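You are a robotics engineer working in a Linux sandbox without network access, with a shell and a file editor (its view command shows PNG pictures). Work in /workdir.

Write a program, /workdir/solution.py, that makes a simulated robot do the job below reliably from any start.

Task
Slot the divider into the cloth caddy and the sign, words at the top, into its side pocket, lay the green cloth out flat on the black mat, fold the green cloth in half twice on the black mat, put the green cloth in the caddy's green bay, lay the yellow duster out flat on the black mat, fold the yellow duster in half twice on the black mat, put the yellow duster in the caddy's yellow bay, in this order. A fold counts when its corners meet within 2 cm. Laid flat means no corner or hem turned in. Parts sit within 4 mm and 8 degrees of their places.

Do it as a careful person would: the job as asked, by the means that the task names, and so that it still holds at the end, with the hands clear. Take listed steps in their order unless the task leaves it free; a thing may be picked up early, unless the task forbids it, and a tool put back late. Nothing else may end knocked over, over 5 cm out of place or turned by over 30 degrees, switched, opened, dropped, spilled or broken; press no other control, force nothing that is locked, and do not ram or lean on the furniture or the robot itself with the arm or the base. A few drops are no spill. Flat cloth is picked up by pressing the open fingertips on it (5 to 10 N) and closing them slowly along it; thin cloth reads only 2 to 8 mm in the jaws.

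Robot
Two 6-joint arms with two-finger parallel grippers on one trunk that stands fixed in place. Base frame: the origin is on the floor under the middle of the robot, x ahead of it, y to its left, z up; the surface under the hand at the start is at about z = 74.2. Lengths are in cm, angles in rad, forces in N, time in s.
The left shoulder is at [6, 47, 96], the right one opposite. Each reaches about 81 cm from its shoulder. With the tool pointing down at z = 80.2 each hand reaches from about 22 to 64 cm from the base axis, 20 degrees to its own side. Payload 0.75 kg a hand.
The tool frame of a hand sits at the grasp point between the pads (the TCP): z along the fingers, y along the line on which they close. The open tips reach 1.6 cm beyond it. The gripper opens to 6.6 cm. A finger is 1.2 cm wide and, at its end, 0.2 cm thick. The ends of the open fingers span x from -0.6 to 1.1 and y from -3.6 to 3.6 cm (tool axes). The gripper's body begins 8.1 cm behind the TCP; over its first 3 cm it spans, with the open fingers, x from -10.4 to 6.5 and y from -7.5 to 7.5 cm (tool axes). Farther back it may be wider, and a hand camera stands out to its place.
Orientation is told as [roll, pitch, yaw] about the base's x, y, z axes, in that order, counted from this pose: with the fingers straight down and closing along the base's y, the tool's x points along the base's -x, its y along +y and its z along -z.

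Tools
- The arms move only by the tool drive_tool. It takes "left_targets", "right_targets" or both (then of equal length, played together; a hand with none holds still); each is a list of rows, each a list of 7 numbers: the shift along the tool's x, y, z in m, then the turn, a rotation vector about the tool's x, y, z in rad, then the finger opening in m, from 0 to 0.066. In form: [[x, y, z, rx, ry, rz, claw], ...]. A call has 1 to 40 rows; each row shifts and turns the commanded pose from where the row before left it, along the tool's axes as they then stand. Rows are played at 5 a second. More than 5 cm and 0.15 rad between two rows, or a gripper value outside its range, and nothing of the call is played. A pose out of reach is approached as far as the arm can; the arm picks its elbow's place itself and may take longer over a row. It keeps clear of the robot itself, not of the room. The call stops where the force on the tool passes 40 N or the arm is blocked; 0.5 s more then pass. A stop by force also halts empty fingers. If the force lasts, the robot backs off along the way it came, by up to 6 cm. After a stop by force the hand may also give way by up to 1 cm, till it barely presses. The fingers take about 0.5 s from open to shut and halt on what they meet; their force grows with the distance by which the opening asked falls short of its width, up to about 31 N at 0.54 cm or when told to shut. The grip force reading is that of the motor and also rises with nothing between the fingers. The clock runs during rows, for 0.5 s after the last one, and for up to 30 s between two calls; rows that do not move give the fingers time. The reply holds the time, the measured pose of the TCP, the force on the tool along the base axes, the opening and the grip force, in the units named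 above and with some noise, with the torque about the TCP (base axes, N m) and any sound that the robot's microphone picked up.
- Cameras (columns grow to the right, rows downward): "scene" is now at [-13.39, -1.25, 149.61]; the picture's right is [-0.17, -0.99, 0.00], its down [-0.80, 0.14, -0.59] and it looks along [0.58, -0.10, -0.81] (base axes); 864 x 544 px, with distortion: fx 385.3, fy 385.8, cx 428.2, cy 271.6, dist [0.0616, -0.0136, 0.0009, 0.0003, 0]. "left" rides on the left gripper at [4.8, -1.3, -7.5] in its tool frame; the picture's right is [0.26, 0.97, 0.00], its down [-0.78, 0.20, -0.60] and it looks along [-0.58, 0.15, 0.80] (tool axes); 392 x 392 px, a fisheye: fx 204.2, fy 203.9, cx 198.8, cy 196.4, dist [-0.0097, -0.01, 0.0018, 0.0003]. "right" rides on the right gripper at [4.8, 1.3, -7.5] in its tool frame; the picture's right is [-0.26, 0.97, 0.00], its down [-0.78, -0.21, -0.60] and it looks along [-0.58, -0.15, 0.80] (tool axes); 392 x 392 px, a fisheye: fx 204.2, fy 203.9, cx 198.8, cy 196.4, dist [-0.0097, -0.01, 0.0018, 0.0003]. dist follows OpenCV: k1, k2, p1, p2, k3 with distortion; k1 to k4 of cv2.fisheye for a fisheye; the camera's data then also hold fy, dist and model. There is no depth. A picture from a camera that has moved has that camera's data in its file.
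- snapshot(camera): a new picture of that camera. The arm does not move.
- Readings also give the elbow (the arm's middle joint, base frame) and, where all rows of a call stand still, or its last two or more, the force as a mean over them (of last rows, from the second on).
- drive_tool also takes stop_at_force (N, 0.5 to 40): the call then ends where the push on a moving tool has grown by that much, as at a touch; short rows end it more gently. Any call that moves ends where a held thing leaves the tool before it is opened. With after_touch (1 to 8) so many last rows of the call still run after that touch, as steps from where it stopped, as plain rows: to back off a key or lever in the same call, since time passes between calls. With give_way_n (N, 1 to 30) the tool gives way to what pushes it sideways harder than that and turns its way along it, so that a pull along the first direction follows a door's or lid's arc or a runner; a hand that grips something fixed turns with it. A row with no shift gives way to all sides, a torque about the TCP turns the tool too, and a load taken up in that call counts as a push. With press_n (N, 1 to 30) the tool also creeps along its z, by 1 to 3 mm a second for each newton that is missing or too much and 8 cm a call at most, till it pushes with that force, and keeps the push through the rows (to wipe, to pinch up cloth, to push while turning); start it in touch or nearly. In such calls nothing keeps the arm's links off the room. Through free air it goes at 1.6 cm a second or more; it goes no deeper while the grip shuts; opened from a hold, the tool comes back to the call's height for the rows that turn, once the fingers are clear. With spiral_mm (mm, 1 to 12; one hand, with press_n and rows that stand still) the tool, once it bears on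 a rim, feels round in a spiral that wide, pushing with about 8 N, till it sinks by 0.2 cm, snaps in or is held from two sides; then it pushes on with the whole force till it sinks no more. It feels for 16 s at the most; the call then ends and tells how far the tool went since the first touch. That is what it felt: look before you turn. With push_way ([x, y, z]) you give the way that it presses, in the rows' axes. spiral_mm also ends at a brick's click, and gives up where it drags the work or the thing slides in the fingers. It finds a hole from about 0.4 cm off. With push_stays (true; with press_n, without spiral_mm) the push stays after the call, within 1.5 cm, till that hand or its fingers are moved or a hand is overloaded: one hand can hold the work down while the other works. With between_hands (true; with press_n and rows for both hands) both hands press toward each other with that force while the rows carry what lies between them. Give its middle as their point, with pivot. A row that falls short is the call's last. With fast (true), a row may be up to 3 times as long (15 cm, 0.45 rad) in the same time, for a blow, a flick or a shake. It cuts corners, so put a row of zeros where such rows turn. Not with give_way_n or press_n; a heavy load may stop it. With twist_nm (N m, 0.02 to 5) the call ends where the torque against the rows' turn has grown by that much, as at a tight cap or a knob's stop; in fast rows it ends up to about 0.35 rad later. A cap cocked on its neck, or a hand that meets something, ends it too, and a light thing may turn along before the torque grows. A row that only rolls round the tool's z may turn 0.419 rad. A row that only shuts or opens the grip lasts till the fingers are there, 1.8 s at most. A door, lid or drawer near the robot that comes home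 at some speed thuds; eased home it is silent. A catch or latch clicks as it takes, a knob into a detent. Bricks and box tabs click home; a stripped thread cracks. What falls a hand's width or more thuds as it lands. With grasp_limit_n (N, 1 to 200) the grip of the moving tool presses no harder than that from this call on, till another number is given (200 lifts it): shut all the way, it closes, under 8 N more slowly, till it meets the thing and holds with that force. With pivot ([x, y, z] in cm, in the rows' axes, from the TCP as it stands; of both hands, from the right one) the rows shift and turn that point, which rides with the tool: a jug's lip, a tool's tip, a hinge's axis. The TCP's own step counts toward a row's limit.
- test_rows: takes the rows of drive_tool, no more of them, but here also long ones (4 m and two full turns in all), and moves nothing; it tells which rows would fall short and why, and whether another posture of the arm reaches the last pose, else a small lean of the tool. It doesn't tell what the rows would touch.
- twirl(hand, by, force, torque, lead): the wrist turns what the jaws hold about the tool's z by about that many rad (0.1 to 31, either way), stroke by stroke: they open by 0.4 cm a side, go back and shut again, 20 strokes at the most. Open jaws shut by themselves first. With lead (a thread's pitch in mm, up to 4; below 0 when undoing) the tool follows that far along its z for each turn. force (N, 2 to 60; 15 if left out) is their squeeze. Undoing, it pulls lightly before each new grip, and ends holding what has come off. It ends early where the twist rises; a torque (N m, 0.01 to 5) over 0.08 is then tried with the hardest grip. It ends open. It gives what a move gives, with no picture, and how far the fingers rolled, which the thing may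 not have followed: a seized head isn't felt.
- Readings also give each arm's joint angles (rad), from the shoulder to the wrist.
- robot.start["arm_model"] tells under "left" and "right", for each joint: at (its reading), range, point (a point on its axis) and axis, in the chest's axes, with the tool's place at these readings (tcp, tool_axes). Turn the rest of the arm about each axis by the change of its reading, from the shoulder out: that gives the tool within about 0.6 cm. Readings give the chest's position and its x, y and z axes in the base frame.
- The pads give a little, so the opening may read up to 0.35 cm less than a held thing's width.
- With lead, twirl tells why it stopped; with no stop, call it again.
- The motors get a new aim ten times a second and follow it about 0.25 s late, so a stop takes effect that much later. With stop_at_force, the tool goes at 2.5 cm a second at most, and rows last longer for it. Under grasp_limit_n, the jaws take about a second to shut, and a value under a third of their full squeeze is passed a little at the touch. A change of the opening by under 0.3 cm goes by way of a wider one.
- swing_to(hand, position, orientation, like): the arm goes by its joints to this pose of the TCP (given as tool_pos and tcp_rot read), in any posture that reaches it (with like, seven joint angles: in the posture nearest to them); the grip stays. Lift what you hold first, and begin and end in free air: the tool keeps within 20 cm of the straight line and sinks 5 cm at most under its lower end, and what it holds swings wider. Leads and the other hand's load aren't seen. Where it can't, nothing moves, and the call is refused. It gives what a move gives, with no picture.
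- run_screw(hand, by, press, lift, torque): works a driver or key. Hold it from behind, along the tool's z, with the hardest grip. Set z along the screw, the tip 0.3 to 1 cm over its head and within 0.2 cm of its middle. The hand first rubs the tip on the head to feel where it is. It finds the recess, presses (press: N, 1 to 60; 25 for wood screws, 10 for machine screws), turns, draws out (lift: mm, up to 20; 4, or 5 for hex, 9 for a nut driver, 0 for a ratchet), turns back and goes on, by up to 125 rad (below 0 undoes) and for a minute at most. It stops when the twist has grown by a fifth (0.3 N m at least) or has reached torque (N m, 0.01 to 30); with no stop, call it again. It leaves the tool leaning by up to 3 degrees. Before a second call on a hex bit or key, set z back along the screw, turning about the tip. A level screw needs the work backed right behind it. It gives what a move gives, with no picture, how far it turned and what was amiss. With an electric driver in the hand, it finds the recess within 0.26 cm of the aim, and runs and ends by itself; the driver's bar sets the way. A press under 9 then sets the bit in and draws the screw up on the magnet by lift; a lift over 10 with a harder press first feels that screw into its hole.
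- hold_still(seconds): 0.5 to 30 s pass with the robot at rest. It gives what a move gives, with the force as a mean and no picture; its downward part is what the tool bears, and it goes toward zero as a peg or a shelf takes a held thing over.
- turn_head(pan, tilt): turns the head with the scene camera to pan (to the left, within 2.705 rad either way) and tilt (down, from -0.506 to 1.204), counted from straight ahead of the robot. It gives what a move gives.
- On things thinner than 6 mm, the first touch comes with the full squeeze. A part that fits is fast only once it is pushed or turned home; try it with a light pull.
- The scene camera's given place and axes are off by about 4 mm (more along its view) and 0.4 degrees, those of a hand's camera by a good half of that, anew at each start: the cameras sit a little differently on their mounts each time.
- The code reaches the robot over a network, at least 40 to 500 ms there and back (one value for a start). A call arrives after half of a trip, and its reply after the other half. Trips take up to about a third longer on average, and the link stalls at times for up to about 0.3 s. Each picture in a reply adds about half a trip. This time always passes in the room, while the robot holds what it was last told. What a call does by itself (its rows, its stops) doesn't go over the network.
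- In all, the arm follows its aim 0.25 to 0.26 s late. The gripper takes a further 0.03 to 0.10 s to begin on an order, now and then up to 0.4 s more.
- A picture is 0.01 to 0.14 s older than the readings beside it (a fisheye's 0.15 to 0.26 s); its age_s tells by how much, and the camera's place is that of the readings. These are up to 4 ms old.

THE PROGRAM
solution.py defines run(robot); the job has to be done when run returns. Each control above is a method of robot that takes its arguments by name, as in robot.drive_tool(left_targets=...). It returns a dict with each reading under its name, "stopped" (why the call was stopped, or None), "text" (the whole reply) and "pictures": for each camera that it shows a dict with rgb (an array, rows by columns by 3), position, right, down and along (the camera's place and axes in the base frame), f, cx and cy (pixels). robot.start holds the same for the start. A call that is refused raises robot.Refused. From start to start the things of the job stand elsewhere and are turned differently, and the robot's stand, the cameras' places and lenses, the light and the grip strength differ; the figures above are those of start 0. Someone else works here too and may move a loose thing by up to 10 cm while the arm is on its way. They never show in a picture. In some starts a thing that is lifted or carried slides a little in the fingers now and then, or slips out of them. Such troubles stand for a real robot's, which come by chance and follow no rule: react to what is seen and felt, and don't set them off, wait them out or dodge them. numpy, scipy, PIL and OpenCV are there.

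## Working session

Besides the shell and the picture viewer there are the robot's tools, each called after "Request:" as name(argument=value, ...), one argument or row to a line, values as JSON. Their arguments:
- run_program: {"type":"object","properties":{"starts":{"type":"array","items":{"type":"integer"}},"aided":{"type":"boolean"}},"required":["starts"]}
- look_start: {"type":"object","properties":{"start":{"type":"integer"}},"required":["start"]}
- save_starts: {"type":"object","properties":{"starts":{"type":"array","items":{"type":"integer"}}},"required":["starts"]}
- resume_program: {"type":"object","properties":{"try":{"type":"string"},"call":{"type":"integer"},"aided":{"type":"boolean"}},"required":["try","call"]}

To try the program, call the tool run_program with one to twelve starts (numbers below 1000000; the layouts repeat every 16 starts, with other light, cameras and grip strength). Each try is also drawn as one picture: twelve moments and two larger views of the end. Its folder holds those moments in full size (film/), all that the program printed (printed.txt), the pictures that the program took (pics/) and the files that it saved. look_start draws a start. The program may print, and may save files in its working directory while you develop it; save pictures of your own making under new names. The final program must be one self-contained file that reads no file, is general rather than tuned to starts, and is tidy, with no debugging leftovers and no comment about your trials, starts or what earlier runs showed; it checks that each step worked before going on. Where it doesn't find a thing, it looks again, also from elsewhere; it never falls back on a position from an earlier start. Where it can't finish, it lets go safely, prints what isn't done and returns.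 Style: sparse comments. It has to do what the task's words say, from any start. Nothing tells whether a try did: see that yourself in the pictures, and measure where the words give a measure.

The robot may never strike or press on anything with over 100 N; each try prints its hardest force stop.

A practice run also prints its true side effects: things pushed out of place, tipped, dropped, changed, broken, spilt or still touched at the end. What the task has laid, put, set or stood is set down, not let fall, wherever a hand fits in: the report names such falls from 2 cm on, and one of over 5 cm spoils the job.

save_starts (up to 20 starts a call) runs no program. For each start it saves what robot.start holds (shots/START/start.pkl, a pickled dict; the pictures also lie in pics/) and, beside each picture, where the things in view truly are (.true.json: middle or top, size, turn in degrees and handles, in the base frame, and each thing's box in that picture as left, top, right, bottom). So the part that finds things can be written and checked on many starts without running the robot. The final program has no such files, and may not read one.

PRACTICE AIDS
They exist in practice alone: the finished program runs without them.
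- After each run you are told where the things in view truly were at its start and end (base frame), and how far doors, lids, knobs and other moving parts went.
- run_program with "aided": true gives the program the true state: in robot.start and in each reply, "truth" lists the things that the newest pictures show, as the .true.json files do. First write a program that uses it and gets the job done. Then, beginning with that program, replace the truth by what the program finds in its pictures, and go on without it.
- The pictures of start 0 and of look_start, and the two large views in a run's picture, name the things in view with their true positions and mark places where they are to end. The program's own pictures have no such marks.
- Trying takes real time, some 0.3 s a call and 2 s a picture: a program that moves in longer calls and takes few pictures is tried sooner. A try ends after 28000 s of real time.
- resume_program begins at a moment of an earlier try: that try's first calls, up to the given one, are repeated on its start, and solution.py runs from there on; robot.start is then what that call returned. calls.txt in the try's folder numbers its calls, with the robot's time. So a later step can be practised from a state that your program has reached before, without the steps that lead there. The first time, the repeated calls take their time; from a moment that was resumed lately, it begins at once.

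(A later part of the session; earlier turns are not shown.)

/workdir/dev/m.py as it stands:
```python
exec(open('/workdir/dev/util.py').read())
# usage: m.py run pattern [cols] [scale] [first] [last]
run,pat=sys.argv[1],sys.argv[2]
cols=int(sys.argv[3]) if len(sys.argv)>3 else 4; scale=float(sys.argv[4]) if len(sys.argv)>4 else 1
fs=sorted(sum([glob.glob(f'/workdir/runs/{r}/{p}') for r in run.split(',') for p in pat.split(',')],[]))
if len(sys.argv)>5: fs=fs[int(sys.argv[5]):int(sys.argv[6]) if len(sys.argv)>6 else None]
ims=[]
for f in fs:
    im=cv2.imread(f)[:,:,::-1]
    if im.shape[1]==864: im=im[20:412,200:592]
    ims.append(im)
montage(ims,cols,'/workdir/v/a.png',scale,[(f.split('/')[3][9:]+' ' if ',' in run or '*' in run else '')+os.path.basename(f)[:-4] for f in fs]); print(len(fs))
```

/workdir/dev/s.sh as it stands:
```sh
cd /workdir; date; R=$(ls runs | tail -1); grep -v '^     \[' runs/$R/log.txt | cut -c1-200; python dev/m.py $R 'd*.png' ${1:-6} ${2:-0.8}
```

```bash
cd /workdir; cat src/c_arm.py dev/dbg.py
```

```text
SURFACE = 74.2
TIP = 1.6
OPEN = 6.6
ROW_TIME = 0.2
TRIM_LIMIT = np.array([3.0] * 3 + [0.15] * 3)


class Pose:
    """A rigid frame; for a hand also the finger opening."""

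    def __init__(self, pos, axes=np.eye(3), grip=None):
        self.pos, self.axes, self.grip = np.array(pos, float), np.array(axes, float), grip

    def __matmul__(self, other):
        if isinstance(other, Pose):
            return Pose(self.pos + self.axes @ other.pos, self.axes @ other.axes)
        return np.asarray(other, float) @ self.axes.T + self.pos

    def inverse(self):
        return Pose(-self.pos @ self.axes, self.axes.T)

    def shifted(self, by, grip=None):
        return Pose(self.pos + by, self.axes, self.grip if grip is None else grip)

    def raised(self, by, grip=None):
        return self.shifted(UP * by, grip)

    def opened(self, grip):
        return Pose(self.pos, self.axes, grip)

    def twisted(self, twist):
        return Pose(self.pos + twist[:3], turn(twist[3:]) @ self.axes, self.grip)

    def twist_to(self, other):
        return np.r_[other.pos - self.pos, turn_of(other.axes @ self.axes.T)]

    @property
    def yaw(self):
        return angle_of(self.axes[:, 0])

    @property
    def facing(self):
        """Heading of a hand."""
        return angle_of(-left_of(self.axes[:, 1]))

    @property
    def tip(self):
        return self.pos + TIP * self.axes[:, 2]


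def level(xy, z, yaw):
    return Pose(at(xy, z), turn(UP * yaw))


def hand_axes(yaw, lean=0.0, cant=0.0):
    """Fingers down and closing across the heading yaw; they lean towards that heading and cant to its left."""
    return turn(UP * yaw) @ turn([cant, 0, 0]) @ turn([0, -lean, 0]) @ POINT_DOWN


def tips_at(tip, axes, grip=None):
    return Pose(tip - TIP * axes[:, 2], axes, grip)


class Arm:
    """One arm: its reach, its command, and how its true pose differs from the read one."""

    SPREAD = np.r_[[0.04] * 6, [0.5, 0.5, 0.15], [0.2] * 3, [0.004] * 3]
    LOOSENESS = np.diag([0.08] * 3 + [0.003] * 3) ** 2
    FRICTION = np.array([4.0, 10.0, 5.5, 1.0, 1.0, 5.0]) / 1000

    def __init__(self, name, start):
        self.name = name
        model = start["arm_model"][name]
        points = np.array(model["point"]) + start["chest position"]
        self.shoulder = points[1]
        self.side = np.sign(self.shoulder[1])
        self.upper, self.fore = norm(points[3] - points[1]), norm(points[5] - points[3])
        self.hand = norm(np.array(model["tcp"]) + start["chest position"] - points[5])
        self.information, self.evidence = np.diag(self.SPREAD ** -2), np.zeros(len(self.SPREAD))
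        self.offsets = self.evidence.copy()
        self.update(start)
        self.aim = self.sent = self.read.opened(min(self.width, OPEN))
        self.trim, self.lead = np.zeros(6), np.zeros(6)

    def update(self, reply):
        axes = Rotation.from_euler("xyz", reply[self.name + "_tcp_rot"]).as_matrix() @ POINT_DOWN
        self.read = Pose(reply[self.name + "_tool_pos"], axes)
        self.width = reply[self.name + "_grip_width"]
        self.force = np.array(reply.get(self.name + "_mean force", reply[self.name + "_force"]))

    def links(self, pose):
        wrist = pose.pos - self.hand * pose.axes[:, 2]
        span = wrist - self.shoulder
        out, far = unit(at(span, 0.0)), norm(span)
        rise = np.arcsin(span[2] / far) + np.arccos(
            np.clip((self.upper ** 2 + far ** 2 - self.fore ** 2) / (2 * self.upper * far), -1, 1))
        return out, rise, self.shoulder + self.upper * (np.cos(rise) * out + np.sin(rise) * UP), wrist

    def roll(self, pose):
        """Angle of the last joint."""
        _, _, elbow, wrist = self.links(pose)
        hinge = unit(np.cross(wrist - elbow, pose.axes[:, 2]))
        return float(np.arctan2(hinge @ pose.axes[:, 0], hinge @ pose.axes[:, 1]))

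    def slack(self, pose):
        """How far, in cm, the pose lies inside the arm's comfortable range."""
        out, rise, elbow, wrist = self.links(pose)
        fore, z = unit(wrist - elbow), pose.axes[:, 2]
        bend, hinge = np.arccos(np.clip(fore @ z, -1, 1)), unit(np.cross(fore, z))
        span = norm(wrist - self.shoulder)
        return float(min(self.upper + self.fore - 0.6 - span, span - 16, 12 * (rise - 0.19), 12 * (bend - 0.25),
                         12 * (2.1 - bend), 8 * (2.8 - abs(self.roll(pose))), 8 * (hinge @ np.cross(UP, out) - 0.2)))

    def error_basis(self, pose):
        """Twists of the tool (first nine) and its camera (all) per unit of each unknown offset."""
        out, _, elbow, wrist = self.links(pose)
        across, fore, z = np.cross(UP, out), unit(wrist - elbow), pose.axes[:, 2]
        joints = ((UP, self.shoulder), (across, self.shoulder), (across, elbow), (fore, wrist),
                  (unit(np.cross(fore, z)), wrist), (z, wrist))
        lens = pose @ [4.8, -1.3 * self.side, -7.5]
        turns = [np.r_[np.cross(a, pose.pos - p), a] for a, p in joints + tuple((a, lens) for a in pose.axes.T)]
        shifts = [np.r_[a, 0, 0, 0] for a in (*np.eye(3), *pose.axes.T)]
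        return np.array(turns[:6] + shifts + turns[6:]).T

    def error(self, read):
        return self.error_basis(read)[:, :9] @ self.offsets[:9]

    def learn(self, twist, covariance):
        basis, weight = self.error_basis(self.read), np.linalg.inv(covariance + self.LOOSENESS)
        self.information = self.information + basis.T @ weight @ basis
        self.evidence = self.evidence + basis.T @ weight @ twist
        self.offsets = np.linalg.solve(self.information, self.evidence)

    def to_read(self, pose):
        guess = pose.twisted(-self.error(pose))
        return pose.twisted(-self.error(guess))

    @property
    def pose(self):
        return self.read.twisted(self.error(self.read))

    @property
    def goal(self):
        return self.aim.twisted(self.error(self.aim))

    def reaches(self, *poses, slack=0.0):
        error = self.error(poses[0]) if self.slack(poses[0]) > -6 else np.zeros(6)
        return all(self.slack(p.twisted(-error)) >= slack for p in poses)

    def reaching(self, tip, yaw, lean=0.0, cant=0.0, grip=None, slack=0.5):
        """Pose with the fingertips at tip, leaning and canted as little more than asked as the reach allows."""
        low = tip[2] < SURFACE + 5
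        options = [(abs(l - lean) + 1.6 * abs(c - cant) + (l - lean) ** 2, l, c)
                   for l in lean + np.arange(-0.5, 1.3, 0.05) for c in cant + np.arange(-0.7, 0.75, 0.1)
                   if np.hypot(l, c) < (0.7 if low else 1.35)]
        error, best = self.error(tips_at(tip, hand_axes(yaw, lean, cant))), (-np.inf, None)
        for _, l, c in sorted(options):
            pose = tips_at(tip, hand_axes(yaw, l, c), grip)
            room = self.slack(pose.twisted(-error))
            if room >= slack:
                return pose
            best = max(best, (room, pose), key=lambda b: b[0])
        return best[1]

    def bearing(self, point):
        return angle_of(np.asarray(point)[:2] - self.shoulder[:2])

    def between(self, a, b, share):
        """Pose on the way from a to b, turning the way that the last joint allows."""
        turning = wrap(angle_of(b.axes[:, 1]) - angle_of(a.axes[:, 1]))
        if abs(turning) > 1.0 and min(-a.axes[2, 2], -b.axes[2, 2]) > 0.4:
            expected = self.roll(a) - self.roll(b) + wrap(self.bearing(b.pos) - self.bearing(a.pos))
            turning = expected + wrap(turning - expected)
        rest = turn_of(turn(-UP * turning) @ b.axes @ a.axes.T)
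        return Pose(a.pos + share * (b.pos - a.pos), turn(UP * turning * share) @ turn(rest * share) @ a.axes,
                    a.grip + share * (b.grip - a.grip)), abs(turning) + norm(rest)

    def overcome(self, twist, pose):
        """Leads each joint's command by its friction, the way that it is to move."""
        jacobian = self.error_basis(pose)[:, :6]
        step = np.linalg.solve(jacobian, twist)
        self.lead = np.clip(self.lead + 5 * np.sign(step) * np.maximum(np.abs(step) - 3e-4, 0), -self.FRICTION, self.FRICTION)
        return jacobian @ self.lead

    def row_to(self, pose):
        command = pose.twisted(self.trim + self.overcome(self.aim.twist_to(pose), pose))
        shift, spin = (command.pos - self.sent.pos) @ self.sent.axes, turn_of(self.sent.axes.T @ command.axes)
        shift, spin = shift * min(1.0, 4.95 / max(norm(shift), 1e-9)), spin * min(1.0, 0.148 / max(norm(spin), 1e-9))
        self.aim, self.sent = pose, self.sent @ Pose(shift, turn(spin))
        return [float(v) for v in (*(shift / 100), *spin, np.clip(pose.grip, 0, OPEN) / 100)]

    def resume(self, sent):
        self.sent, self.aim = sent, self.read.opened(self.aim.grip)

    def body(self, grip):
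        """Points on the outside of the hand, in the tool's frame."""
        fingers = [[x, side * (grip / 2 + y), z] for side in (-1, 1) for z, wide, thick in
                   ((TIP, 0.6, 0.2), (0, 0.8, 1.0), (-1.5, 1.0, 1.8), (-3, 1.3, 3.2), (-4.5, 1.8, 4.2), (-6.5, 2.0, 4.2))
                   for x in (-wide, wide) for y in (0, thick)]
        rail = [[x, y, z] for x in (-3.5, 3.5) for y in np.linspace(-7.5, 7.5, 7) for z in (-8.1, -11.5)]
        camera = [[x, y - 1.3 * self.side, z] for x in (3.5, 6.5) for y in (-1.4, 1.4) for z in (-6.4, -9)]
        bracket = [[x, y, z] for x in (-7, -10.6) for y in (-3, 0, 3) for z in (-8.1, -11, -14)]
        wrist = [[x, y, z] for x in (-3, 3) for y in (-3.5, 3.5) for z in (-15, -19, -23)]
        return np.array(fingers + rail + camera + bracket + wrist)


class Rig:
    """Moves both arms in true coordinates."""

    def __init__(self, robot):
        self.robot = robot
        self.left, self.right = Arm("left", robot.start), Arm("right", robot.start)
        self.arms = (self.left, self.right)
        self.reply = robot.start

    def other(self, arm):
        return self.right if arm is self.left else self.left

    def note(self, reply):
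        self.reply = reply
        for arm in self.arms:
            arm.update(reply)

    def play(self, paths, **options):
        """Plays lists of read poses as rows; gives the reason if it was stopped."""
        first, count, skip = 0, max(len(p) for p in paths.values()), 0
        while first < count:
            rows, trails = {}, {}
            for arm, path in paths.items():
                rows[arm.name + "_targets"], trails[arm] = [], [(arm.sent, arm.aim)]
                for pose in path[first:first + 40]:
                    rows[arm.name + "_targets"].append(arm.row_to(pose))
                    trails[arm].append((arm.sent, arm.aim))
            self.note(self.robot.drive_tool(**rows, **options))
            stopped, played = self.reply["stopped"], min(count - first, 40)
            short = re.findall(r"(\w+) hand out of reach.*?row (\d+)", self.reply["text"])
            ends = re.findall(r"row (\d+)", stopped or "")[:1] or [number for _, number in short]
            row = min([played] + [max(int(number), 1) for number in ends])
            for arm, trail in trails.items():
                arm.sent, arm.aim = trail[row]
                if stopped and "row's line" in stopped:
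                    way = unit(arm.sent.pos - trail[row - 1][0].pos)
                    arm.resume(arm.sent.shifted(way * ((arm.read.pos - arm.sent.pos) @ way)))
                elif stopped or arm.name in dict(short):
                    arm.resume(arm.read)
                elif "press_n" in options:
                    way = arm.sent.axes @ options["push_way"]
                    arm.resume(arm.sent.shifted(way * ((arm.read.pos - arm.sent.pos) @ way + 0.4)))
            if stopped:
                return stopped
            # a row that falls short ends the call; the rest of the way is taken up a little farther on
            skip += row < played
            first = min(first + row + skip, count - 1) if row < played else first + row
        return None

    def press(self, paths, force, **options):
        """Plays the paths while the hands press down."""
        way = unit(sum(-UP @ arm.sent.axes for arm in paths))
        return self.play(paths, press_n=force, push_way=[float(v) for v in way], **options)

    def move(self, paths, speed=20.0, grip_speed=12.0, rest=0, **options):
        """Moves hands together through equally many true poses; speed (cm/s) may be given per leg."""
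        paths = {arm: [p] if isinstance(p, Pose) else list(p) for arm, p in paths.items()}
        legs = max(len(p) for p in paths.values())
        steps = {arm: [arm.aim] for arm in paths}
        for leg, pace in enumerate(np.broadcast_to(speed, legs)):
            ends, count = {}, 1
            for arm, path in paths.items():
                a, b = steps[arm][-1], arm.to_read(path[min(leg, len(path) - 1)])
                ends[arm] = a, b.opened(a.grip if b.grip is None else b.grip)
                count = max(count, norm(b.pos - a.pos) / (pace * ROW_TIME), arm.between(*ends[arm], 0)[1] / 0.13,
                            abs(ends[arm][1].grip - a.grip) / (grip_speed * ROW_TIME))
            count = int(np.ceil(count))
            for arm, (a, b) in ends.items():
                steps[arm] += [arm.between(a, b, k / count)[0] for k in range(1, count + 1)]
        return self.play({arm: s[1:] + [s[-1]] * rest for arm, s in steps.items()}, **options)

    def settle(self, *arms, within=0.2, angle=0.025, rounds=3, weights=(1, 1, 1)):
        """Trims the command in free air until the hands rest where they are aimed."""
        for _ in range(rounds):
            paths = {}
            for arm in arms:
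                miss = arm.read.twist_to(arm.aim)
                if norm(miss[:3] * weights) > within or norm(miss[3:]) > angle:
                    miss *= min(0.8, 1.5 / max(norm(miss[:3]), 1e-6), 0.1 / max(norm(miss[3:]), 1e-6))
                    arm.trim = np.clip(arm.trim + miss, -TRIM_LIMIT, TRIM_LIMIT)
                    arm.overcome(miss, arm.aim)
                    paths[arm] = [arm.aim] * 2
            if not paths or self.play(paths):
                break

    def grip(self, openings, speed=12.0, rest=1, **options):
        count = max(int(np.ceil(abs(o - arm.aim.grip) / (speed * ROW_TIME))) for arm, o in openings.items())
        return self.play({arm: [arm.aim.opened(g) for g in np.r_[np.linspace(arm.aim.grip, o, count + 1)[1:], [o] * rest]]
                          for arm, o in openings.items()}, **options)

    def parked(self, arm):
        return Pose(at(arm.shoulder + [21, -3 * arm.side, 0], SURFACE + 28), hand_axes(0.0), OPEN)

    def park(self, *arms):
        paths = {}
        for arm in arms or self.arms:
            here, home = arm.goal, self.parked(arm)
            if norm(here.pos - home.pos) > 3:
                inward = unit(at(arm.shoulder - here.pos, 0.0))
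                rise = max(SURFACE + 16 - here.pos[2], 0.0)
                paths[arm] = [here.raised(rise / 2), here.shifted(UP * rise + inward * rise / 3), home]
        if paths:
            self.move(paths, 22)


import pickle, time, os, json
np.set_printoptions(precision=2, suppress=True, linewidth=170, legacy='1.25')
def P(*a):
    with open('log.txt','a') as f: print(*a, file=f)
class _Counting:
    def __init__(self,robot): self._r=robot; self.n=0; self.truth={}; self.start=robot.start; self.Refused=robot.Refused; self.time=robot.start.get('time',0)
    def __getattr__(self,name):
        f=getattr(self._r,name)
        def g(**k):
            self.n+=1
            r=f(**k)
            self.time=r.get('time',self.time)
            for t in r.get('truth') or []: self.truth[t['name']]=t
            return r
        return g
ROBOT=[None]; VERBOSE=False
def guarded(fn):
    def run(robot):
        import traceback
        ROBOT[0]=_Counting(robot)
        try: fn(ROBOT[0])
        except Exception: P(traceback.format_exc()); print('CRASH')
    return run
class _Pk(pickle.Pickler):
    def persistent_id(self,o):
        if isinstance(o,type) and globals().get(o.__name__) is o: return 'C'+o.__name__
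        if o is ROBOT[0]: return 'R'
class _Un(pickle.Unpickler):
    def persistent_load(self,p): return ROBOT[0] if p=='R' else globals()[p[1:]]
def checkpoint(w,tag=''):
    n=ROBOT[0].n
    w.rig.reply={k:v for k,v in w.rig.reply.items() if k!='pictures'}
    with open(f'ck{n}.pkl','wb') as f: _Pk(f).dump((w,n,ROBOT[0].truth))
    if tag: P('CHECKPOINT',n,tag,'t',ROBOT[0].time)
def restore():
    run,n=open('/workdir/dev/resume.txt').read().split()
    w,n,ROBOT[0].truth=_Un(open(f'/workdir/runs/{run}/ck{n}.pkl','rb')).load()
    ROBOT[0].n=n
    return w
def T(name):
    t=ROBOT[0].truth.get({GREEN:'green cloth',YELLOW:'yellow duster'}.get(name,name))
    return t
def corners(name):
    t=T(name); return None if t is None else np.array(t['own_corners'])
_cu=World.close_up
def close_up(self,arm,*a,**k):
    v=_cu(self,arm,*a,**k); VERBOSE and P('   close_up',ROBOT[0].n,arm.name,v.fitted,v.surprise[:3],np.degrees(v.surprise[3:])); return v
World.close_up=close_up
_k=[0]
def save(name,im):
    _k[0]+=1; cv2.imwrite(f'd{ROBOT[0].n:03d}_{_k[0]:02d}_{name}.png',np.ascontiguousarray(im[:,:,::-1]))
def dots(im,px,c=(255,0,255),r=1):
    for q in np.reshape(px,(-1,2)):
        if abs(q).max()<5000: cv2.circle(im,(int(round(q[0])),int(round(q[1]))),r,c,-1)
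    return im
_play=Rig.play
def play(self,paths,*a,**k):
    r=_play(self,paths,*a,**k)
    x=[l for l in self.reply['text'].split('\n') if not l.startswith(('left_','right_','chest','head','time','stops so')) and 'joints allow' not in l and "row's line" not in l]
    if x: P('   !',ROBOT[0].n,self.reply['time'],x)
    return r
Rig.play=play
if 'Fitter' in globals():
    _ih=Fitter.in_hand
    def in_hand(self,arm,plate,held):
        h,v=_ih(self,arm,plate,held)
        if h is not None:
            P('   in_hand',h.pos,held.twist_to(h)*[1,1,1,57,57,57],arm.width)
            pose=v.tool@h; save('held',dots(v.rgb.copy(),v.project(pose@plate.edges(pose,v.pos).points)))
        else: P('   LOST',arm.width)
        return h,v
    Fitter.in_hand=in_hand
WALL=time.time()
_ov=World.overview
def overview(self):
    self.last=_ov(self); return self.last
World.overview=overview
def my_corners(w,c):
    t=T(c); m=T('black mat')
    if t is None or m is None: return None
    return np.array(t['own_corners'])+at(w.mat.pos[:2]-np.array(m['top'])[:2],0.0)
def DBG_look(h,colour,o,tag='look'):
    w=h.world; v=w.last; t=T(colour)
    P('LOOK',ROBOT[0].n,'t',ROBOT[0].time,'wall',round(time.time()-WALL),'held',[a.name for a in h.held],'area',o and round(o.area/28**2,2),t and (t['lies_open'],t['own_corners']))
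    if o is None: return
    P('    ',[(tuple(np.round(q.xy,1).tolist()),round(np.degrees(q.angle)),round(q.quality,2)) for q in o.corners])
    sub=Plan(o.centre-23,o.centre+23,46/320); im=sample(v.rgb,v.project(at(sub.xy,SURFACE))).copy()
    for q in o.corners: cv2.circle(im,tuple(int(x) for x in sub.cell(q.xy)[::-1]),int(3+6*q.quality),(255,0,0),1)
    c=my_corners(w,colour)
    if c is not None: dots(im,sub.cell(c)[:,::-1],r=2)
    save(tag,im[::-1,::-1]); keep(v,c,colour,tag)
    w.last=None; checkpoint(TOP[0])
TOP=[None]
def keep(v,c,colour,tag):
    with open(f'h{ROBOT[0].n:03d}_{tag}.pkl','wb') as f: pickle.dump(({k:x for k,x in v.__dict__.items() if k!='tool'},c,colour),f)
def DBG_aim(view,point,o,shift):
    im=view.rgb.copy(); dots(im,view.project(at(o.points[::2]+shift,o.z)),r=0)
    dots(im,view.project(at(point+shift,SURFACE)),(255,0,0),3)
    save('aim',im[:320,36:356])
def DBG_shot(f,arm,tag):
    v=f.world.view(arm.name); save(tag,v.rgb[:320,36:356][::-1,::-1]); keep(v,my_corners(f.world,f.colour),f.colour,tag+arm.name)
def record(f,tag,**k):
    c=my_corners(f.world,f.colour)
    d=dict(tag=tag,n=ROBOT[0].n,t=ROBOT[0].time,colour='gy'[f.colour==YELLOW],c=None if c is None else np.round(c,2).tolist(),tips=[np.round(a.pose.tip,2).tolist() for a in f.rig.arms],w=[a.width for a in f.rig.arms],**k)
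    with open('rec.jsonl','a') as g: print(json.dumps(d),file=g)
def DBG_note(f,tag):
    w=f.world; v=w.overview(); c=my_corners(w,f.colour); w.last=None
    im=v.rgb.copy()
    if c is not None: dots(im,v.project(c))
    save(tag,im[130:450,290:610]); record(f,tag)
def DBG_hand(sp,arm,tag):
    v=sp.world.close_up(arm,learn=False); keep(v,my_corners(sp.world,sp.colour),sp.colour,tag+arm.name)
    save(tag,v.rgb[:320,36:356][::-1,::-1])
START=int(re.findall(r'start(\d+)',os.getcwd()+'start0')[0])
class X: edge=START%2; aside=0.0
def measure(f,tag,o=None):
    c=my_corners(f.world,f.colour); t=T(f.colour)
    if c is None: return
    box=None if o is None else np.round(sorted(cv2.minAreaRect(o.points.astype(np.float32))[1]),1)
    if tag=='flat': r='open %.2f sides %s z %s'%(t['lies_open'],np.round([norm(c[k]-c[k-1]) for k in range(4)],1),np.round(c[:,2]-74.2,1))
    elif tag=='f1':
        pairs=min((((0,1),(2,3)),((0,3),(1,2))),key=lambda p:sum(norm(c[a]-c[b]) for a,b in p))
        pairs=sorted([sorted([c[a],c[b]],key=lambda q:q[2]) for a,b in pairs],key=lambda p:-p[0][1])
        r='WORST %.1f '%max(norm(a-b) for a,b in pairs)+' '.join(str(np.round(b-a,1)) for a,b in pairs)
    else:
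        d=c[np.argsort(c[:,2])]
        r='XY %.1f 3d %.1f '%(max(norm((a-b)[:2]) for a in c for b in c),max(norm(a-b) for a in c for b in c))+' '.join(str(np.round(q-d[0],1)) for q in d[1:])
    ref=f.world.mat.pos if tag!='stow' else f.world.bay(f.colour).pos
    P('M','gy'[f.colour==YELLOW],tag,ROBOT[0].n,'t%d'%ROBOT[0].time,r,'box',box,'at',np.round((c.mean(0)-ref)[:2],1))
    record(f,tag,box=None if box is None else box.tolist(),spine=f.spine.tolist(),edge=int(X.edge),aside=X.aside)
def peek(f,o,tag,arms):
    cs=f.box(o); h=f.hands; poses={}
    for a in arms:
        if tag=='f1': xy=max(cs[:2],key=lambda q:a.side*q[1])
        else:
            c=my_corners(f.world,f.colour); xy=min(cs,key=lambda q:norm(q-c.mean(0)[:2])) if c is not None else cs[0]
        yaw=-a.side*0.9
        poses[a]=a.reaching(at(xy-1.5*heading(yaw),SURFACE+4),yaw,0.0,0,6.6)
    h.hover(poses)
    for a in arms: DBG_hand(f,a,'peek'+tag)
def cloth(h,colour,f=None,stage=0):
    if f is None: f=Folder(Spreader(h,colour,28.0),0.3 if colour==GREEN else 0.15)
    sp=f.spreader; TOP[0]=f
    for attempt in range(3):
        try:
            if stage<1:
                o,c=sp.lay_flat(f.middle_pinches); measure(f,'flat',o)
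                f.fold_once(o,c)
            if stage<2:
                o=h.look(colour,0.15+f.thickness); measure(f,'f1',o); peek(f,o,'f1',h.rig.arms); h.stand_by()
                f.fold_again(o)
            o=h.look(colour,0.15+2*f.thickness); measure(f,'f2',o); peek(f,o,'f2',[h.rig.right])
            f.stow(o)
            h.rig.park(); DBG_note(f,'end'); measure(f,'stow'); return True
        except Mishap as m:
            P('M MISHAP',ROBOT[0].n,m); h.recover(); stage=0
```

```bash
cd /workdir; cat src/a_geom.py src/d_world.py src/f_outline.py
```

```text
import re
from itertools import islice, product

import cv2
import numpy as np
from scipy import ndimage as ndi
from scipy.optimize import least_squares
from scipy.spatial.transform import Rotation

UP = np.array([0.0, 0.0, 1.0])
POINT_DOWN = np.diag([-1.0, 1.0, -1.0])


def unit(v):
    v = np.asarray(v, float)
    return v / np.maximum(np.linalg.norm(v, axis=-1, keepdims=True), 1e-9)


def norm(v):
    return float(np.linalg.norm(v))


def turn(vector):
    return cv2.Rodrigues(np.asarray(vector, float))[0]


def turn_of(matrix):
    return Rotation.from_matrix(matrix).as_rotvec()


def wrap(angle, period=2 * np.pi):
    return (angle + period / 2) % period - period / 2


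def at(xy, z):
    xy = np.asarray(xy, float)[..., :2]
    return np.concatenate([xy, np.broadcast_to(z, xy.shape[:-1])[..., None]], -1)


def heading(angle):
    return np.array([np.cos(angle), np.sin(angle)])


def angle_of(v):
    return float(np.arctan2(v[1], v[0]))


def left_of(v):
    return np.array([-v[1], v[0]])


class View:
    """A picture with its camera model."""

    def __init__(self, picture):
        self.rgb = np.asarray(picture["rgb"])
        self.pos = np.array(picture["position"], float)
        u, _, vt = np.linalg.svd(np.array([picture[k] for k in ("right", "down", "along")], float).T)
        self.axes = u @ vt
        self.focal = np.array([picture["f"], picture.get("fy", picture["f"])], float)
        self.centre = np.array([picture["cx"], picture["cy"]], float)
        self.dist = np.array(picture["dist"], float)
        self.fisheye = picture["model"] == "fisheye"

    def project(self, points, pos=None, axes=None):
        p = (np.asarray(points, float) - (self.pos if pos is None else pos)) @ (self.axes if axes is None else axes)
        k = self.dist
        if self.fisheye:
            r = np.maximum(np.hypot(p[..., 0], p[..., 1]), 1e-9)
            t = np.arctan2(r, p[..., 2])
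            s = np.minimum(t * t, 3.0)
            xy = p[..., :2] * (t * (1 + s * (k[0] + s * (k[1] + s * (k[2] + s * k[3])))) / r)[..., None]
        else:
            x, y = np.moveaxis(p[..., :2] / np.maximum(p[..., 2:], 1e-3), -1, 0)
            s = np.minimum(x * x + y * y, 3.0)
            g = 1 + s * (k[0] + s * (k[1] + s * k[4]))
            xy = np.stack([x * g + 2 * k[2] * x * y + k[3] * (s + 2 * x * x),
                           y * g + k[2] * (s + 2 * y * y) + 2 * k[3] * x * y], -1)
        return xy * self.focal + self.centre

    def rays(self, pixels):
        pixels = np.asarray(pixels, float)
        xy = (pixels.reshape(-1, 2) - self.centre) / self.focal
        k = self.dist
        if self.fisheye:
            r = np.maximum(np.linalg.norm(xy, axis=1), 1e-9)
            t = r
            for _ in range(5):
                s = t * t
                t = r / (1 + s * (k[0] + s * (k[1] + s * (k[2] + s * k[3]))))
            d = np.c_[xy * (np.sin(t) / r)[:, None], np.cos(t)]
        else:
            d = unit(at(cv2.undistortPoints(xy[:, None], np.eye(3), k)[:, 0], 1.0))
        return (d @ self.axes.T).reshape(pixels.shape[:-1] + (3,))

    def on_plane(self, pixels, z):
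        d = self.rays(pixels)
        return self.pos + d * ((z - self.pos[2]) / np.minimum(d[..., 2], -0.02))[..., None]


def sample(image, pixels, outside=0.0):
    pixels = np.asarray(pixels, np.float32)
    grid = pixels if pixels.ndim == 3 else pixels.reshape(-1, 1, 2)
    out = cv2.remap(image, np.ascontiguousarray(grid), None, cv2.INTER_LINEAR,
                    borderMode=cv2.BORDER_CONSTANT, borderValue=(outside,) * 3)
    return out.reshape(pixels.shape[:-1] + image.shape[2:])


MAT_SIZE = (39.0, 37.0)
TRAY_SIZE = (37.64, 18.64, 4.0)
TRAY_FLOOR = 0.2
BAY_OFFSET = {GREEN: -9.6, YELLOW: 9.62}
LABEL_SIZE = (3.96, 10.97)
POCKET, POCKET_SIZE = np.array([0, -10.31, 1.4]), (5.76, 2.0, 2.8)
FINGER = ((1.9, -0.9, 0.9, 0.5), (-2.5, -1.3, 1.5, 2.6), (-3.5, -1.5, 2.3, 4.5), (-6, -2.2, 2.3, 5), (-9, -2.5, 2.0, 5))


class Trouble(Exception):
    pass


def blobs(mask, least):
    """Connected regions of at least so many pixels, largest first."""
    count, labels, stats, _ = cv2.connectedComponentsWithStats(mask.astype(np.uint8), connectivity=4)
    order = 1 + np.argsort(-stats[1:, cv2.CC_STAT_AREA])
    return [labels == k for k in order[:12] if stats[k, cv2.CC_STAT_AREA] >= least]


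def disc(radius):
    return cv2.getStructuringElement(cv2.MORPH_ELLIPSE, (2 * int(radius) + 1,) * 2)


def morph(mask, operation, radius):
    return cv2.morphologyEx(mask.astype(np.uint8), operation, disc(radius)) > 0


def finger_mask(view, tool, width):
    mask = np.zeros(view.rgb.shape[:2], np.uint8)
    for side in (-1, 1):
        rings = np.array([[[x, side * (width / 2 + y), z] for x, y in ((x0, -0.15), (x1, -0.15), (x1, y1), (x0, y1))]
                          for z, x0, x1, y1 in FINGER])
        for a, b in zip(rings, rings[1:]):
            for t in np.arange(4) / 4:
                corners = np.vstack([a + (b - a) * t, a + (b - a) * (t + 0.25)])
                cv2.fillConvexPoly(mask, cv2.convexHull(view.project(tool @ corners).astype(np.int32)), 1)
    rows, columns = np.indices(mask.shape)
    return (mask > 0) | (np.hypot(columns - view.centre[0], rows - view.centre[1]) > view.focal[0]) | (
        rows > view.centre[1] + 0.75 * view.focal[1])


class Plan:
    """A top-down grid over the table."""

    def __init__(self, low, high, step):
        self.low, self.step = np.array(low, float), step
        self.xy = np.stack(np.meshgrid(*(np.arange(a, b, step) for a, b in zip(low, high)), indexing="ij"), -1)

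    def classes(self, view, z):
        pixels = view.project(at(self.xy, z)).astype(np.float32)
        return cv2.remap(view.classes, pixels, None, cv2.INTER_NEAREST, borderMode=cv2.BORDER_CONSTANT)

    def cell(self, xy):
        return (np.asarray(xy)[..., :2] - self.low) / self.step

    def value(self, grid, xy, outside=0.0):
        return sample(grid.astype(np.float32), self.cell(xy)[..., ::-1], outside)

    def fill(self, polygon):
        mask = np.zeros(self.xy.shape[:2], np.uint8)
        cv2.fillPoly(mask, [np.round(self.cell(polygon)[:, ::-1] * 8).astype(np.int32)], 1, shift=3)
        return mask > 0

    def distance(self, mask):
        return cv2.distanceTransform((~mask).astype(np.uint8), cv2.DIST_L2, 5) * self.step


def rectangle(pose, size, margin=0.0):
    return (pose @ at(np.array([[-1, -1], [1, -1], [1, 1], [-1, 1]]) * (np.array(size[:2]) / 2 + margin), 0.0))[:, :2]


def box_distance(points, pose, size):
    beyond = np.abs(pose.inverse() @ points) - np.asarray(size) / 2
    return float((np.linalg.norm(np.maximum(beyond, 0), axis=-1) + np.minimum(beyond.max(-1), 0)).min())


def planar(pose, x):
    return pose.twisted(np.r_[x[0], x[1], 0, 0, 0, x[2]])


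def mat_edges():
    return Edges.rectangle(np.zeros(3), MAT_SIZE, DARK, TABLE, 0.7)


def caddy_edges(eye):
    labels = [Edges.rectangle([x, 0, 0.26], LABEL_SIZE, colour, WHITE, 0.5) for colour, x in BAY_OFFSET.items()]
    return Edges(Edges.silhouette(np.array([0, 0, 1.82]), TRAY_SIZE, eye, WHITE, TABLE | DARK, 0.6, foot=0.05),
                 Edges.silhouette(POCKET, POCKET_SIZE, eye, WHITE, TABLE, 0.4, foot=0.05), *labels)


class World:
    """Cameras and the things that stay: table, mat and caddy."""

    def __init__(self, rig):
        self.rig, self.robot = rig, rig.robot
        self.plan = Plan((12, -85), (92, 85), 0.25)
        self.balance = {}
        self.head_error = np.zeros(6)
        self.mat = self.caddy = self.table = self.edge = self.gaze = None
        self.fitted = []

    def view(self, camera):
        view = View(self.robot.snapshot(camera=camera)["pictures"][camera])
        colour = table_colour(view.rgb)
        self.balance[camera] = self.balance.get(camera, TABLE_COLOUR) if colour is None else colour
        view.balance = self.balance[camera]
        view.classes = classify(view.rgb, view.balance)
        return view

    def overview(self):
        view = self.view("scene")
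        view.pos, view.axes = view.pos + self.head_error[:3], turn(self.head_error[3:]) @ view.axes
        return view

    def landmarks(self, eye):
        parts = [(mat_edges(), self.mat), (caddy_edges(self.caddy.inverse() @ eye), self.caddy)]
        parts += [(plate.edges(self.caddy @ plate.seat, eye, 0.6), self.caddy @ plate.seat) for plate in self.fitted[:1]]
        return Edges(*(edges.moved(pose.pos, pose.axes) for edges, pose in parts))

    def caddy_gap(self, points):
        """Clearance of points from the caddy's walls and its pocket."""
        x, y, z = TRAY_SIZE
        walls = [((0, k * (y / 2 - 0.3)), (x, 0.6, z)) for k in (-1, 1)] + [((k * (x / 2 - 0.3), 0), (0.6, y, z)) for k in (-1, 1)]
        gaps = [box_distance(points, self.caddy @ level(xy, 1.8, 0.0), size) for xy, size in walls]
        return min(gaps + [box_distance(points, self.caddy @ Pose(POCKET), POCKET_SIZE)])

    def bay(self, colour):
        return self.caddy @ Pose([BAY_OFFSET[colour], 0, TRAY_FLOOR])

    def on_mat(self, outline):
        return (np.abs(self.mat.inverse() @ at(outline.points, SURFACE))[:, :2] < np.array(MAT_SIZE) / 2).all()

    def glance(self, pan, tilt):
        self.rig.note(self.robot.turn_head(pan=self.gaze[0] + pan, tilt=min(self.gaze[1] + tilt, 1.2)))

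    def survey(self):
        for self.gaze in ((0.0, 0.9), (0.0, 1.05), (0.3, 0.85), (-0.3, 0.85)):
            self.glance(0.0, 0.0)
            if self.find_fixtures(self.view("scene")):
                return
        raise Trouble("the mat and the caddy were not found")

    def find_fixtures(self, view):
        plan = self.plan
        classes = plan.classes(view, SURFACE)
        blue = blobs(morph(classes == TABLE, cv2.MORPH_OPEN, 2), 1500)
        if not blue:
            return False
        top = cv2.boxPoints(cv2.minAreaRect(plan.xy[np.any(blue, 0)].astype(np.float32)))
        self.table = plan.fill(top)
        self.edge = plan.xy[self.table & (np.abs(plan.xy[..., 1]) < 15), 0].min()
        dark = blobs(morph(morph(self.table & (classes == DARK), cv2.MORPH_CLOSE, 2), cv2.MORPH_OPEN, 4), 9000)
        caddy = self.spot_caddy(view)
        if not dark or caddy is None:
            return False
        centre, _, degrees = cv2.minAreaRect(plan.xy[dark[0]].astype(np.float32))
        mat = level(centre, SURFACE, caddy.yaw + wrap(np.radians(degrees) - caddy.yaw, np.pi / 2))
        x, fitted, _ = fit_edges(view, lambda x: mat_edges(), lambda x: lambda p: view.project(planar(mat, x) @ p),
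                                 np.zeros(3), [1, 1, 0.05], (8, 4, 2))
        mat, own = planar(mat, x), (mat_edges(), caddy_edges(caddy.inverse() @ view.pos))

        def projector(x):
            # the caddy's points are told from the mat's by their height
            return lambda p: view.project(np.where(p[:, 2:] < -50, planar(mat, x[6:9]) @ (p + 100 * UP), planar(caddy, x[9:]) @ p),
                                          view.pos + x[:3], turn(x[3:6]) @ view.axes)

        both = Edges(own[0].moved(-100 * UP, np.eye(3)), own[1])
        x, fitted, _ = fit_edges(view, lambda x: both, projector, np.zeros(12),
                                 np.r_[[0.8] * 3, [0.012] * 3, [3, 3, 0.1] * 2], (4, 3, 2, 2))
        self.head_error, self.mat, self.caddy = x[:6], planar(mat, x[6:9]), planar(caddy, x[9:])
        return fitted > 0.5 * len(both.points)

    def spot_caddy(self, view):
        plan = self.plan
        white = blobs(morph(self.table & (plan.classes(view, SURFACE + 2) == WHITE), cv2.MORPH_OPEN, 1), 3000)
        classes = plan.classes(view, SURFACE + TRAY_FLOOR)
        for region in white:
            inside = plan.fill(cv2.convexHull(plan.xy[region].astype(np.float32))[:, 0])
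            labels = [blobs(inside & (classes == colour), 200) for colour in (GREEN, YELLOW)]
            if all(labels):
                green, yellow = (plan.xy[found[0]].mean(0) for found in labels)
                return level((green + yellow) / 2, SURFACE, angle_of(yellow - green))
        return None

    def track_caddy(self, view):
        """Follows the caddy in an overview, in case it was moved."""
        edges = caddy_edges(self.caddy.inverse() @ view.pos)
        best = None
        for guess in (self.caddy, self.spot_caddy(view)):
            if guess is not None:
                x, fitted, _ = fit_edges(view, lambda x: edges, lambda x: lambda p: view.project(planar(guess, x) @ p),
                                         np.zeros(3), [2, 2, 0.1], (8, 4, 2, 2))
                if best is None or fitted > best[0] + 10:
                    best = fitted, planar(guess, x)
        change = self.caddy.twist_to(best[1])
        if best[0] > 70 and (norm(change[:3]) > 0.25 or abs(change[5]) > 0.012):
            self.caddy = best[1]

    def close_up(self, arm, rough=False, learn=True):
        """A picture from a hand, placed by the mat and the caddy where they show."""
        view = self.view(arm.name)
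        view.unmasked = view.classes.copy()
        view.classes[finger_mask(view, arm.read, arm.width)] = 0
        mount = arm.read.inverse() @ Pose(view.pos, view.axes)
        basis = arm.error_basis(arm.read)
        expected = basis @ arm.offsets

        def camera(x):
            return arm.read.twisted(x) @ mount

        def projector(x):
            lens = camera(x)
            return lambda p: view.project(p, lens.pos, lens.axes)

        edges = self.landmarks(camera(expected).pos)
        spread, reaches = ([1.5] * 3 + [0.12] * 3, (32, 20, 12, 6, 3, 2, 2)) if rough else ([1.0] * 3 + [0.04] * 3, (9, 5, 3, 2, 2))
        x, view.fitted, covariance = fit_edges(view, lambda x: edges, projector, expected, spread, reaches)
        view.surprise = x - expected
        plausible = rough or (norm(view.surprise[:3]) < 1.0 and norm(view.surprise[3:]) < 0.05)
        if view.fitted < (90 if rough else 40) or not plausible:
            x, view.fitted = expected, 0
        elif learn and view.fitted >= 90:
            arm.learn(x, covariance / 12)
        lens = camera(x)
        view.pos, view.axes = lens.pos, lens.axes
        view.tool = arm.pose.twisted(x - basis @ arm.offsets)
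        return view

    def calibrate(self):
        rig, mat = self.rig, self.mat.pos
        for arm in rig.arms:
            inward = -arm.side * np.pi / 2
            stations = [(mat[0] - 12, 12, 21, 0.6, 0.15), (mat[0] - 12, 13, 14, 1.0, 0.0), (mat[0] + 4, 19, 15, 0.9, 0.3),
                        (mat[0] - 9, 6, 15, 0.55, 0.4), (mat[0] - 10, 16, 16, 0.15, 0.0)]
            seen = 0
            for x, aside, height, facing, lean in stations:
                pose = Pose([x, mat[1] + arm.side * aside, SURFACE + height], hand_axes(facing * inward, lean), OPEN)
                while not arm.reaches(pose, slack=0.5):
                    pose = pose.shifted(unit(at(arm.shoulder - pose.pos, 0.0)))
                rig.move({arm: pose}, rest=1)
                seen += self.close_up(arm, rough=seen < 3).fitted > 0
            rig.park(arm)
            if seen < 2:
                raise Trouble(f"the {arm.name} hand's camera did not find the mat")


class Corner:
    """A convex point of an outline, with the directions of the edges that leave it."""

    def __init__(self, outline, index):
        self.index = index
        lines, bend = [], 0.0
        for way in (1, -1):
            points = outline.stretch(index + 3 * way, index + 15 * way)
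            middle = points.mean(0)
            _, spread, axes = np.linalg.svd(points - middle)
            lines.append((middle, axes[0] * np.sign(axes[0] @ (points[-1] - points[0]))))
            bend += spread[1] / np.sqrt(len(points))
        (a, self.ahead), (b, self.behind) = lines
        self.angle = float(np.arccos(np.clip(self.ahead @ self.behind, -1, 1)))
        self.xy = outline.points[index]
        meet = a + self.ahead * np.linalg.lstsq(np.c_[self.ahead, -self.behind], b - a, rcond=None)[0][0]
        blunt = norm(meet - self.xy)
        if blunt < 0.8:
            self.xy = meet
        self.inward = unit(self.ahead + self.behind)
        self.quality = float(np.exp(-((self.angle - np.pi / 2) / 0.4) ** 2 - (blunt / 0.9) ** 2 - (bend / 0.25) ** 2))
        self.sharpness = float(np.clip((2.2 - outline.wedge(index)) / 0.8, 0, 1))


class Outline:
    """A cloth seen from above; its points run anticlockwise, a grid step apart."""

    def __init__(self, plan, mask, z):
        self.plan, self.mask, self.z = plan, mask, z
        self.area = mask.sum() * plan.step ** 2
        self.centre = plan.xy[mask].mean(0)
        self.field = plan.distance(~mask) - plan.distance(mask)
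        rim = max(cv2.findContours(mask.astype(np.uint8), cv2.RETR_EXTERNAL, cv2.CHAIN_APPROX_NONE)[0], key=len)
        points = ndi.gaussian_filter1d(plan.low + rim[:, 0, ::-1] * plan.step, 1.0, axis=0, mode="wrap")
        if cv2.contourArea(points.astype(np.float32), True) < 0:
            points = points[::-1]
        points = np.vstack([points, points[:1]])
        way = np.r_[0, np.cumsum(np.linalg.norm(np.diff(points, axis=0), axis=1))]
        self.points = np.stack([np.interp(np.arange(0, way[-1], plan.step), way, p) for p in points.T], 1)
        into, onward = self.points - np.roll(self.points, 8, 0), np.roll(self.points, -8, 0) - self.points
        turning = wrap(np.arctan2(onward[:, 1], onward[:, 0]) - np.arctan2(into[:, 1], into[:, 0]))
        peaks = (turning == ndi.maximum_filter1d(turning, 15, mode="wrap")) & (turning > 0.45)
        self.corners = [Corner(self, int(k)) for k in np.flatnonzero(peaks)]

    def stretch(self, first, last):
        way = 1 if last >= first else -1
        return self.points[np.arange(first, last + way, way) % len(self.points)]

    def wedge(self, index):
        a, tip, b = self.points[(index + np.array([-8, 0, 8])) % len(self.points)]
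        return float(np.arccos(np.clip(unit(a - tip) @ unit(b - tip), -1, 1)))

    def corner_near(self, xy, within=3.0):
        near = [c for c in self.corners if norm(c.xy - xy) < within]
        return min(near, key=lambda c: norm(c.xy - xy) - 2 * c.sharpness, default=None)

    def between(self, a, b):
        return self.stretch(a.index, a.index + (b.index - a.index) % len(self.points))

    def inside(self, xy):
        """Distance from the rim, negative outside."""
        return self.plan.value(self.field, xy, -9.0)

    def rim(self, xy, inward):
        """Where a line coming inward past xy first meets the cloth."""
        line = xy + np.outer(np.arange(-3.5, 4, 0.1), inward)
        depth = self.inside(line)
        enters = np.flatnonzero((depth[:-1] <= 0) & (depth[1:] > 0))
        return line[enters[0]] + 0.05 * inward if len(enters) else None


def cloth_share(view, colour):
    """For each pixel, how much of it the cloth covers; NaN where the fingers hide the view."""
    rgb = view.rgb.astype(np.float32) * (TABLE_COLOUR / view.balance).astype(np.float32)
    rough = view.classes == colour
    core, rest = morph(rough, cv2.MORPH_ERODE, 1), ~morph(rough, cv2.MORPH_DILATE, 1) & (view.classes > 0)

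    def nearby(where):
        weight = cv2.GaussianBlur(where.astype(np.float32), (0, 0), 1.5)[..., None]
        return cv2.GaussianBlur(rgb * where[..., None], (0, 0), 1.5) / np.maximum(weight, 1e-4), weight[..., 0] > 0.01

    (cloth, has_cloth), (ground, has_ground) = nearby(core), nearby(rest)
    share = ((rgb - ground) * (cloth - ground)).sum(-1) / np.maximum(((cloth - ground) ** 2).sum(-1), 1)
    share = np.where(has_cloth & has_ground & ~core & ~rest, np.clip(share, 0, 1), rough)
    return np.where(view.classes > 0, share, np.nan).astype(np.float32)
```

Request:
resume_program(
  try="034_start60",
  call=329,
  aided=true,
)

```text
start 60: the program ran to its end; ended at 695 s after 52 calls; force stops 0; side effects: none; picture: runs/035_start60/film.png
truly, at the start (base frame, cm): red divider middle [54.9, -1.1, 76.7], turned -95.0 degrees; white sign middle [53.3, -18.8, 77.7], turned -119.0 degrees; green cloth middle [38.3, 17.8, 76.9], its own corners [[44.6, 23.9, 74.6], [36.1, 20.5, 74.3], [30.8, 12.3, 74.5], [44.4, 26.4, 77.9]], 19% lying open; black mat top [47.7, -6.5, 74.2], turned -90.0 degrees; caddy's green bay top [38.4, -36.0, 74.4], turned -90.0 degrees; yellow duster middle [56.7, 24.0, 75.5], its own corners [[58.2, 31.0, 74.1], [60.7, 20.0, 74.1], [59.5, 19.0, 77.2], [52.7, 35.1, 74.2]], 31% lying open; caddy's yellow bay top [57.6, -36.0, 74.4], turned -90.0 degrees; cloth caddy middle [48.0, -37.0, 76.0], turned -90.0 degrees
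truly, at the end (base frame, cm): red divider middle [48.0, -35.9, 76.9], turned -90.0 degrees; white sign middle [48.1, -46.3, 77.9], turned -180.0 degrees; green cloth middle [38.2, -35.4, 75.6], its own corners [[30.3, -29.3, 75.9], [33.1, -27.3, 75.1], [33.6, -27.6, 74.7], [31.9, -29.3, 74.7]], 29% lying open; black mat top [47.7, -6.5, 74.2], turned -90.0 degrees; caddy's green bay top [38.4, -36.0, 74.4], turned -90.0 degrees; yellow duster middle [41.5, -0.3, 74.6], its own corners [[36.3, -13.8, 74.3], [36.6, -11.1, 74.9], [32.6, 10.0, 75.1], [33.5, 10.4, 74.3]], 47% lying open; caddy's yellow bay top [57.6, -36.0, 74.4], turned -90.0 degrees; cloth caddy middle [48.0, -37.0, 76.0], turned -90.0 degrees
```

```bash
cd /workdir; bash dev/s.sh 8 0.75
```

```text
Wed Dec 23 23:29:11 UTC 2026
LOOK 330 t 632.1 wall 785 held [] area 0.5 (0.5, [[34.9, -17.8, 74.3], [34.4, -16.0, 74.7], [34.2, 10.2, 75.2], [34.5, 9.1, 74.3]])
NIP 12 9 0.2 [-3.6 -5.3 11.8] [-0.1 -1.4  1.9  1.9]
NIP 22 9 0.48 [-6.2 -8.3 23.7] [-1.2 -1.4  2.5  2.7]
NIP 3 9 0.2 [-2.8 -4.   5.3] [0.2 0.3 0.4 0.9]
NIP 12 2 0.45 [-3.4 -3.3 13.5] [0.2 0.1 1.7 1.8]
9
```

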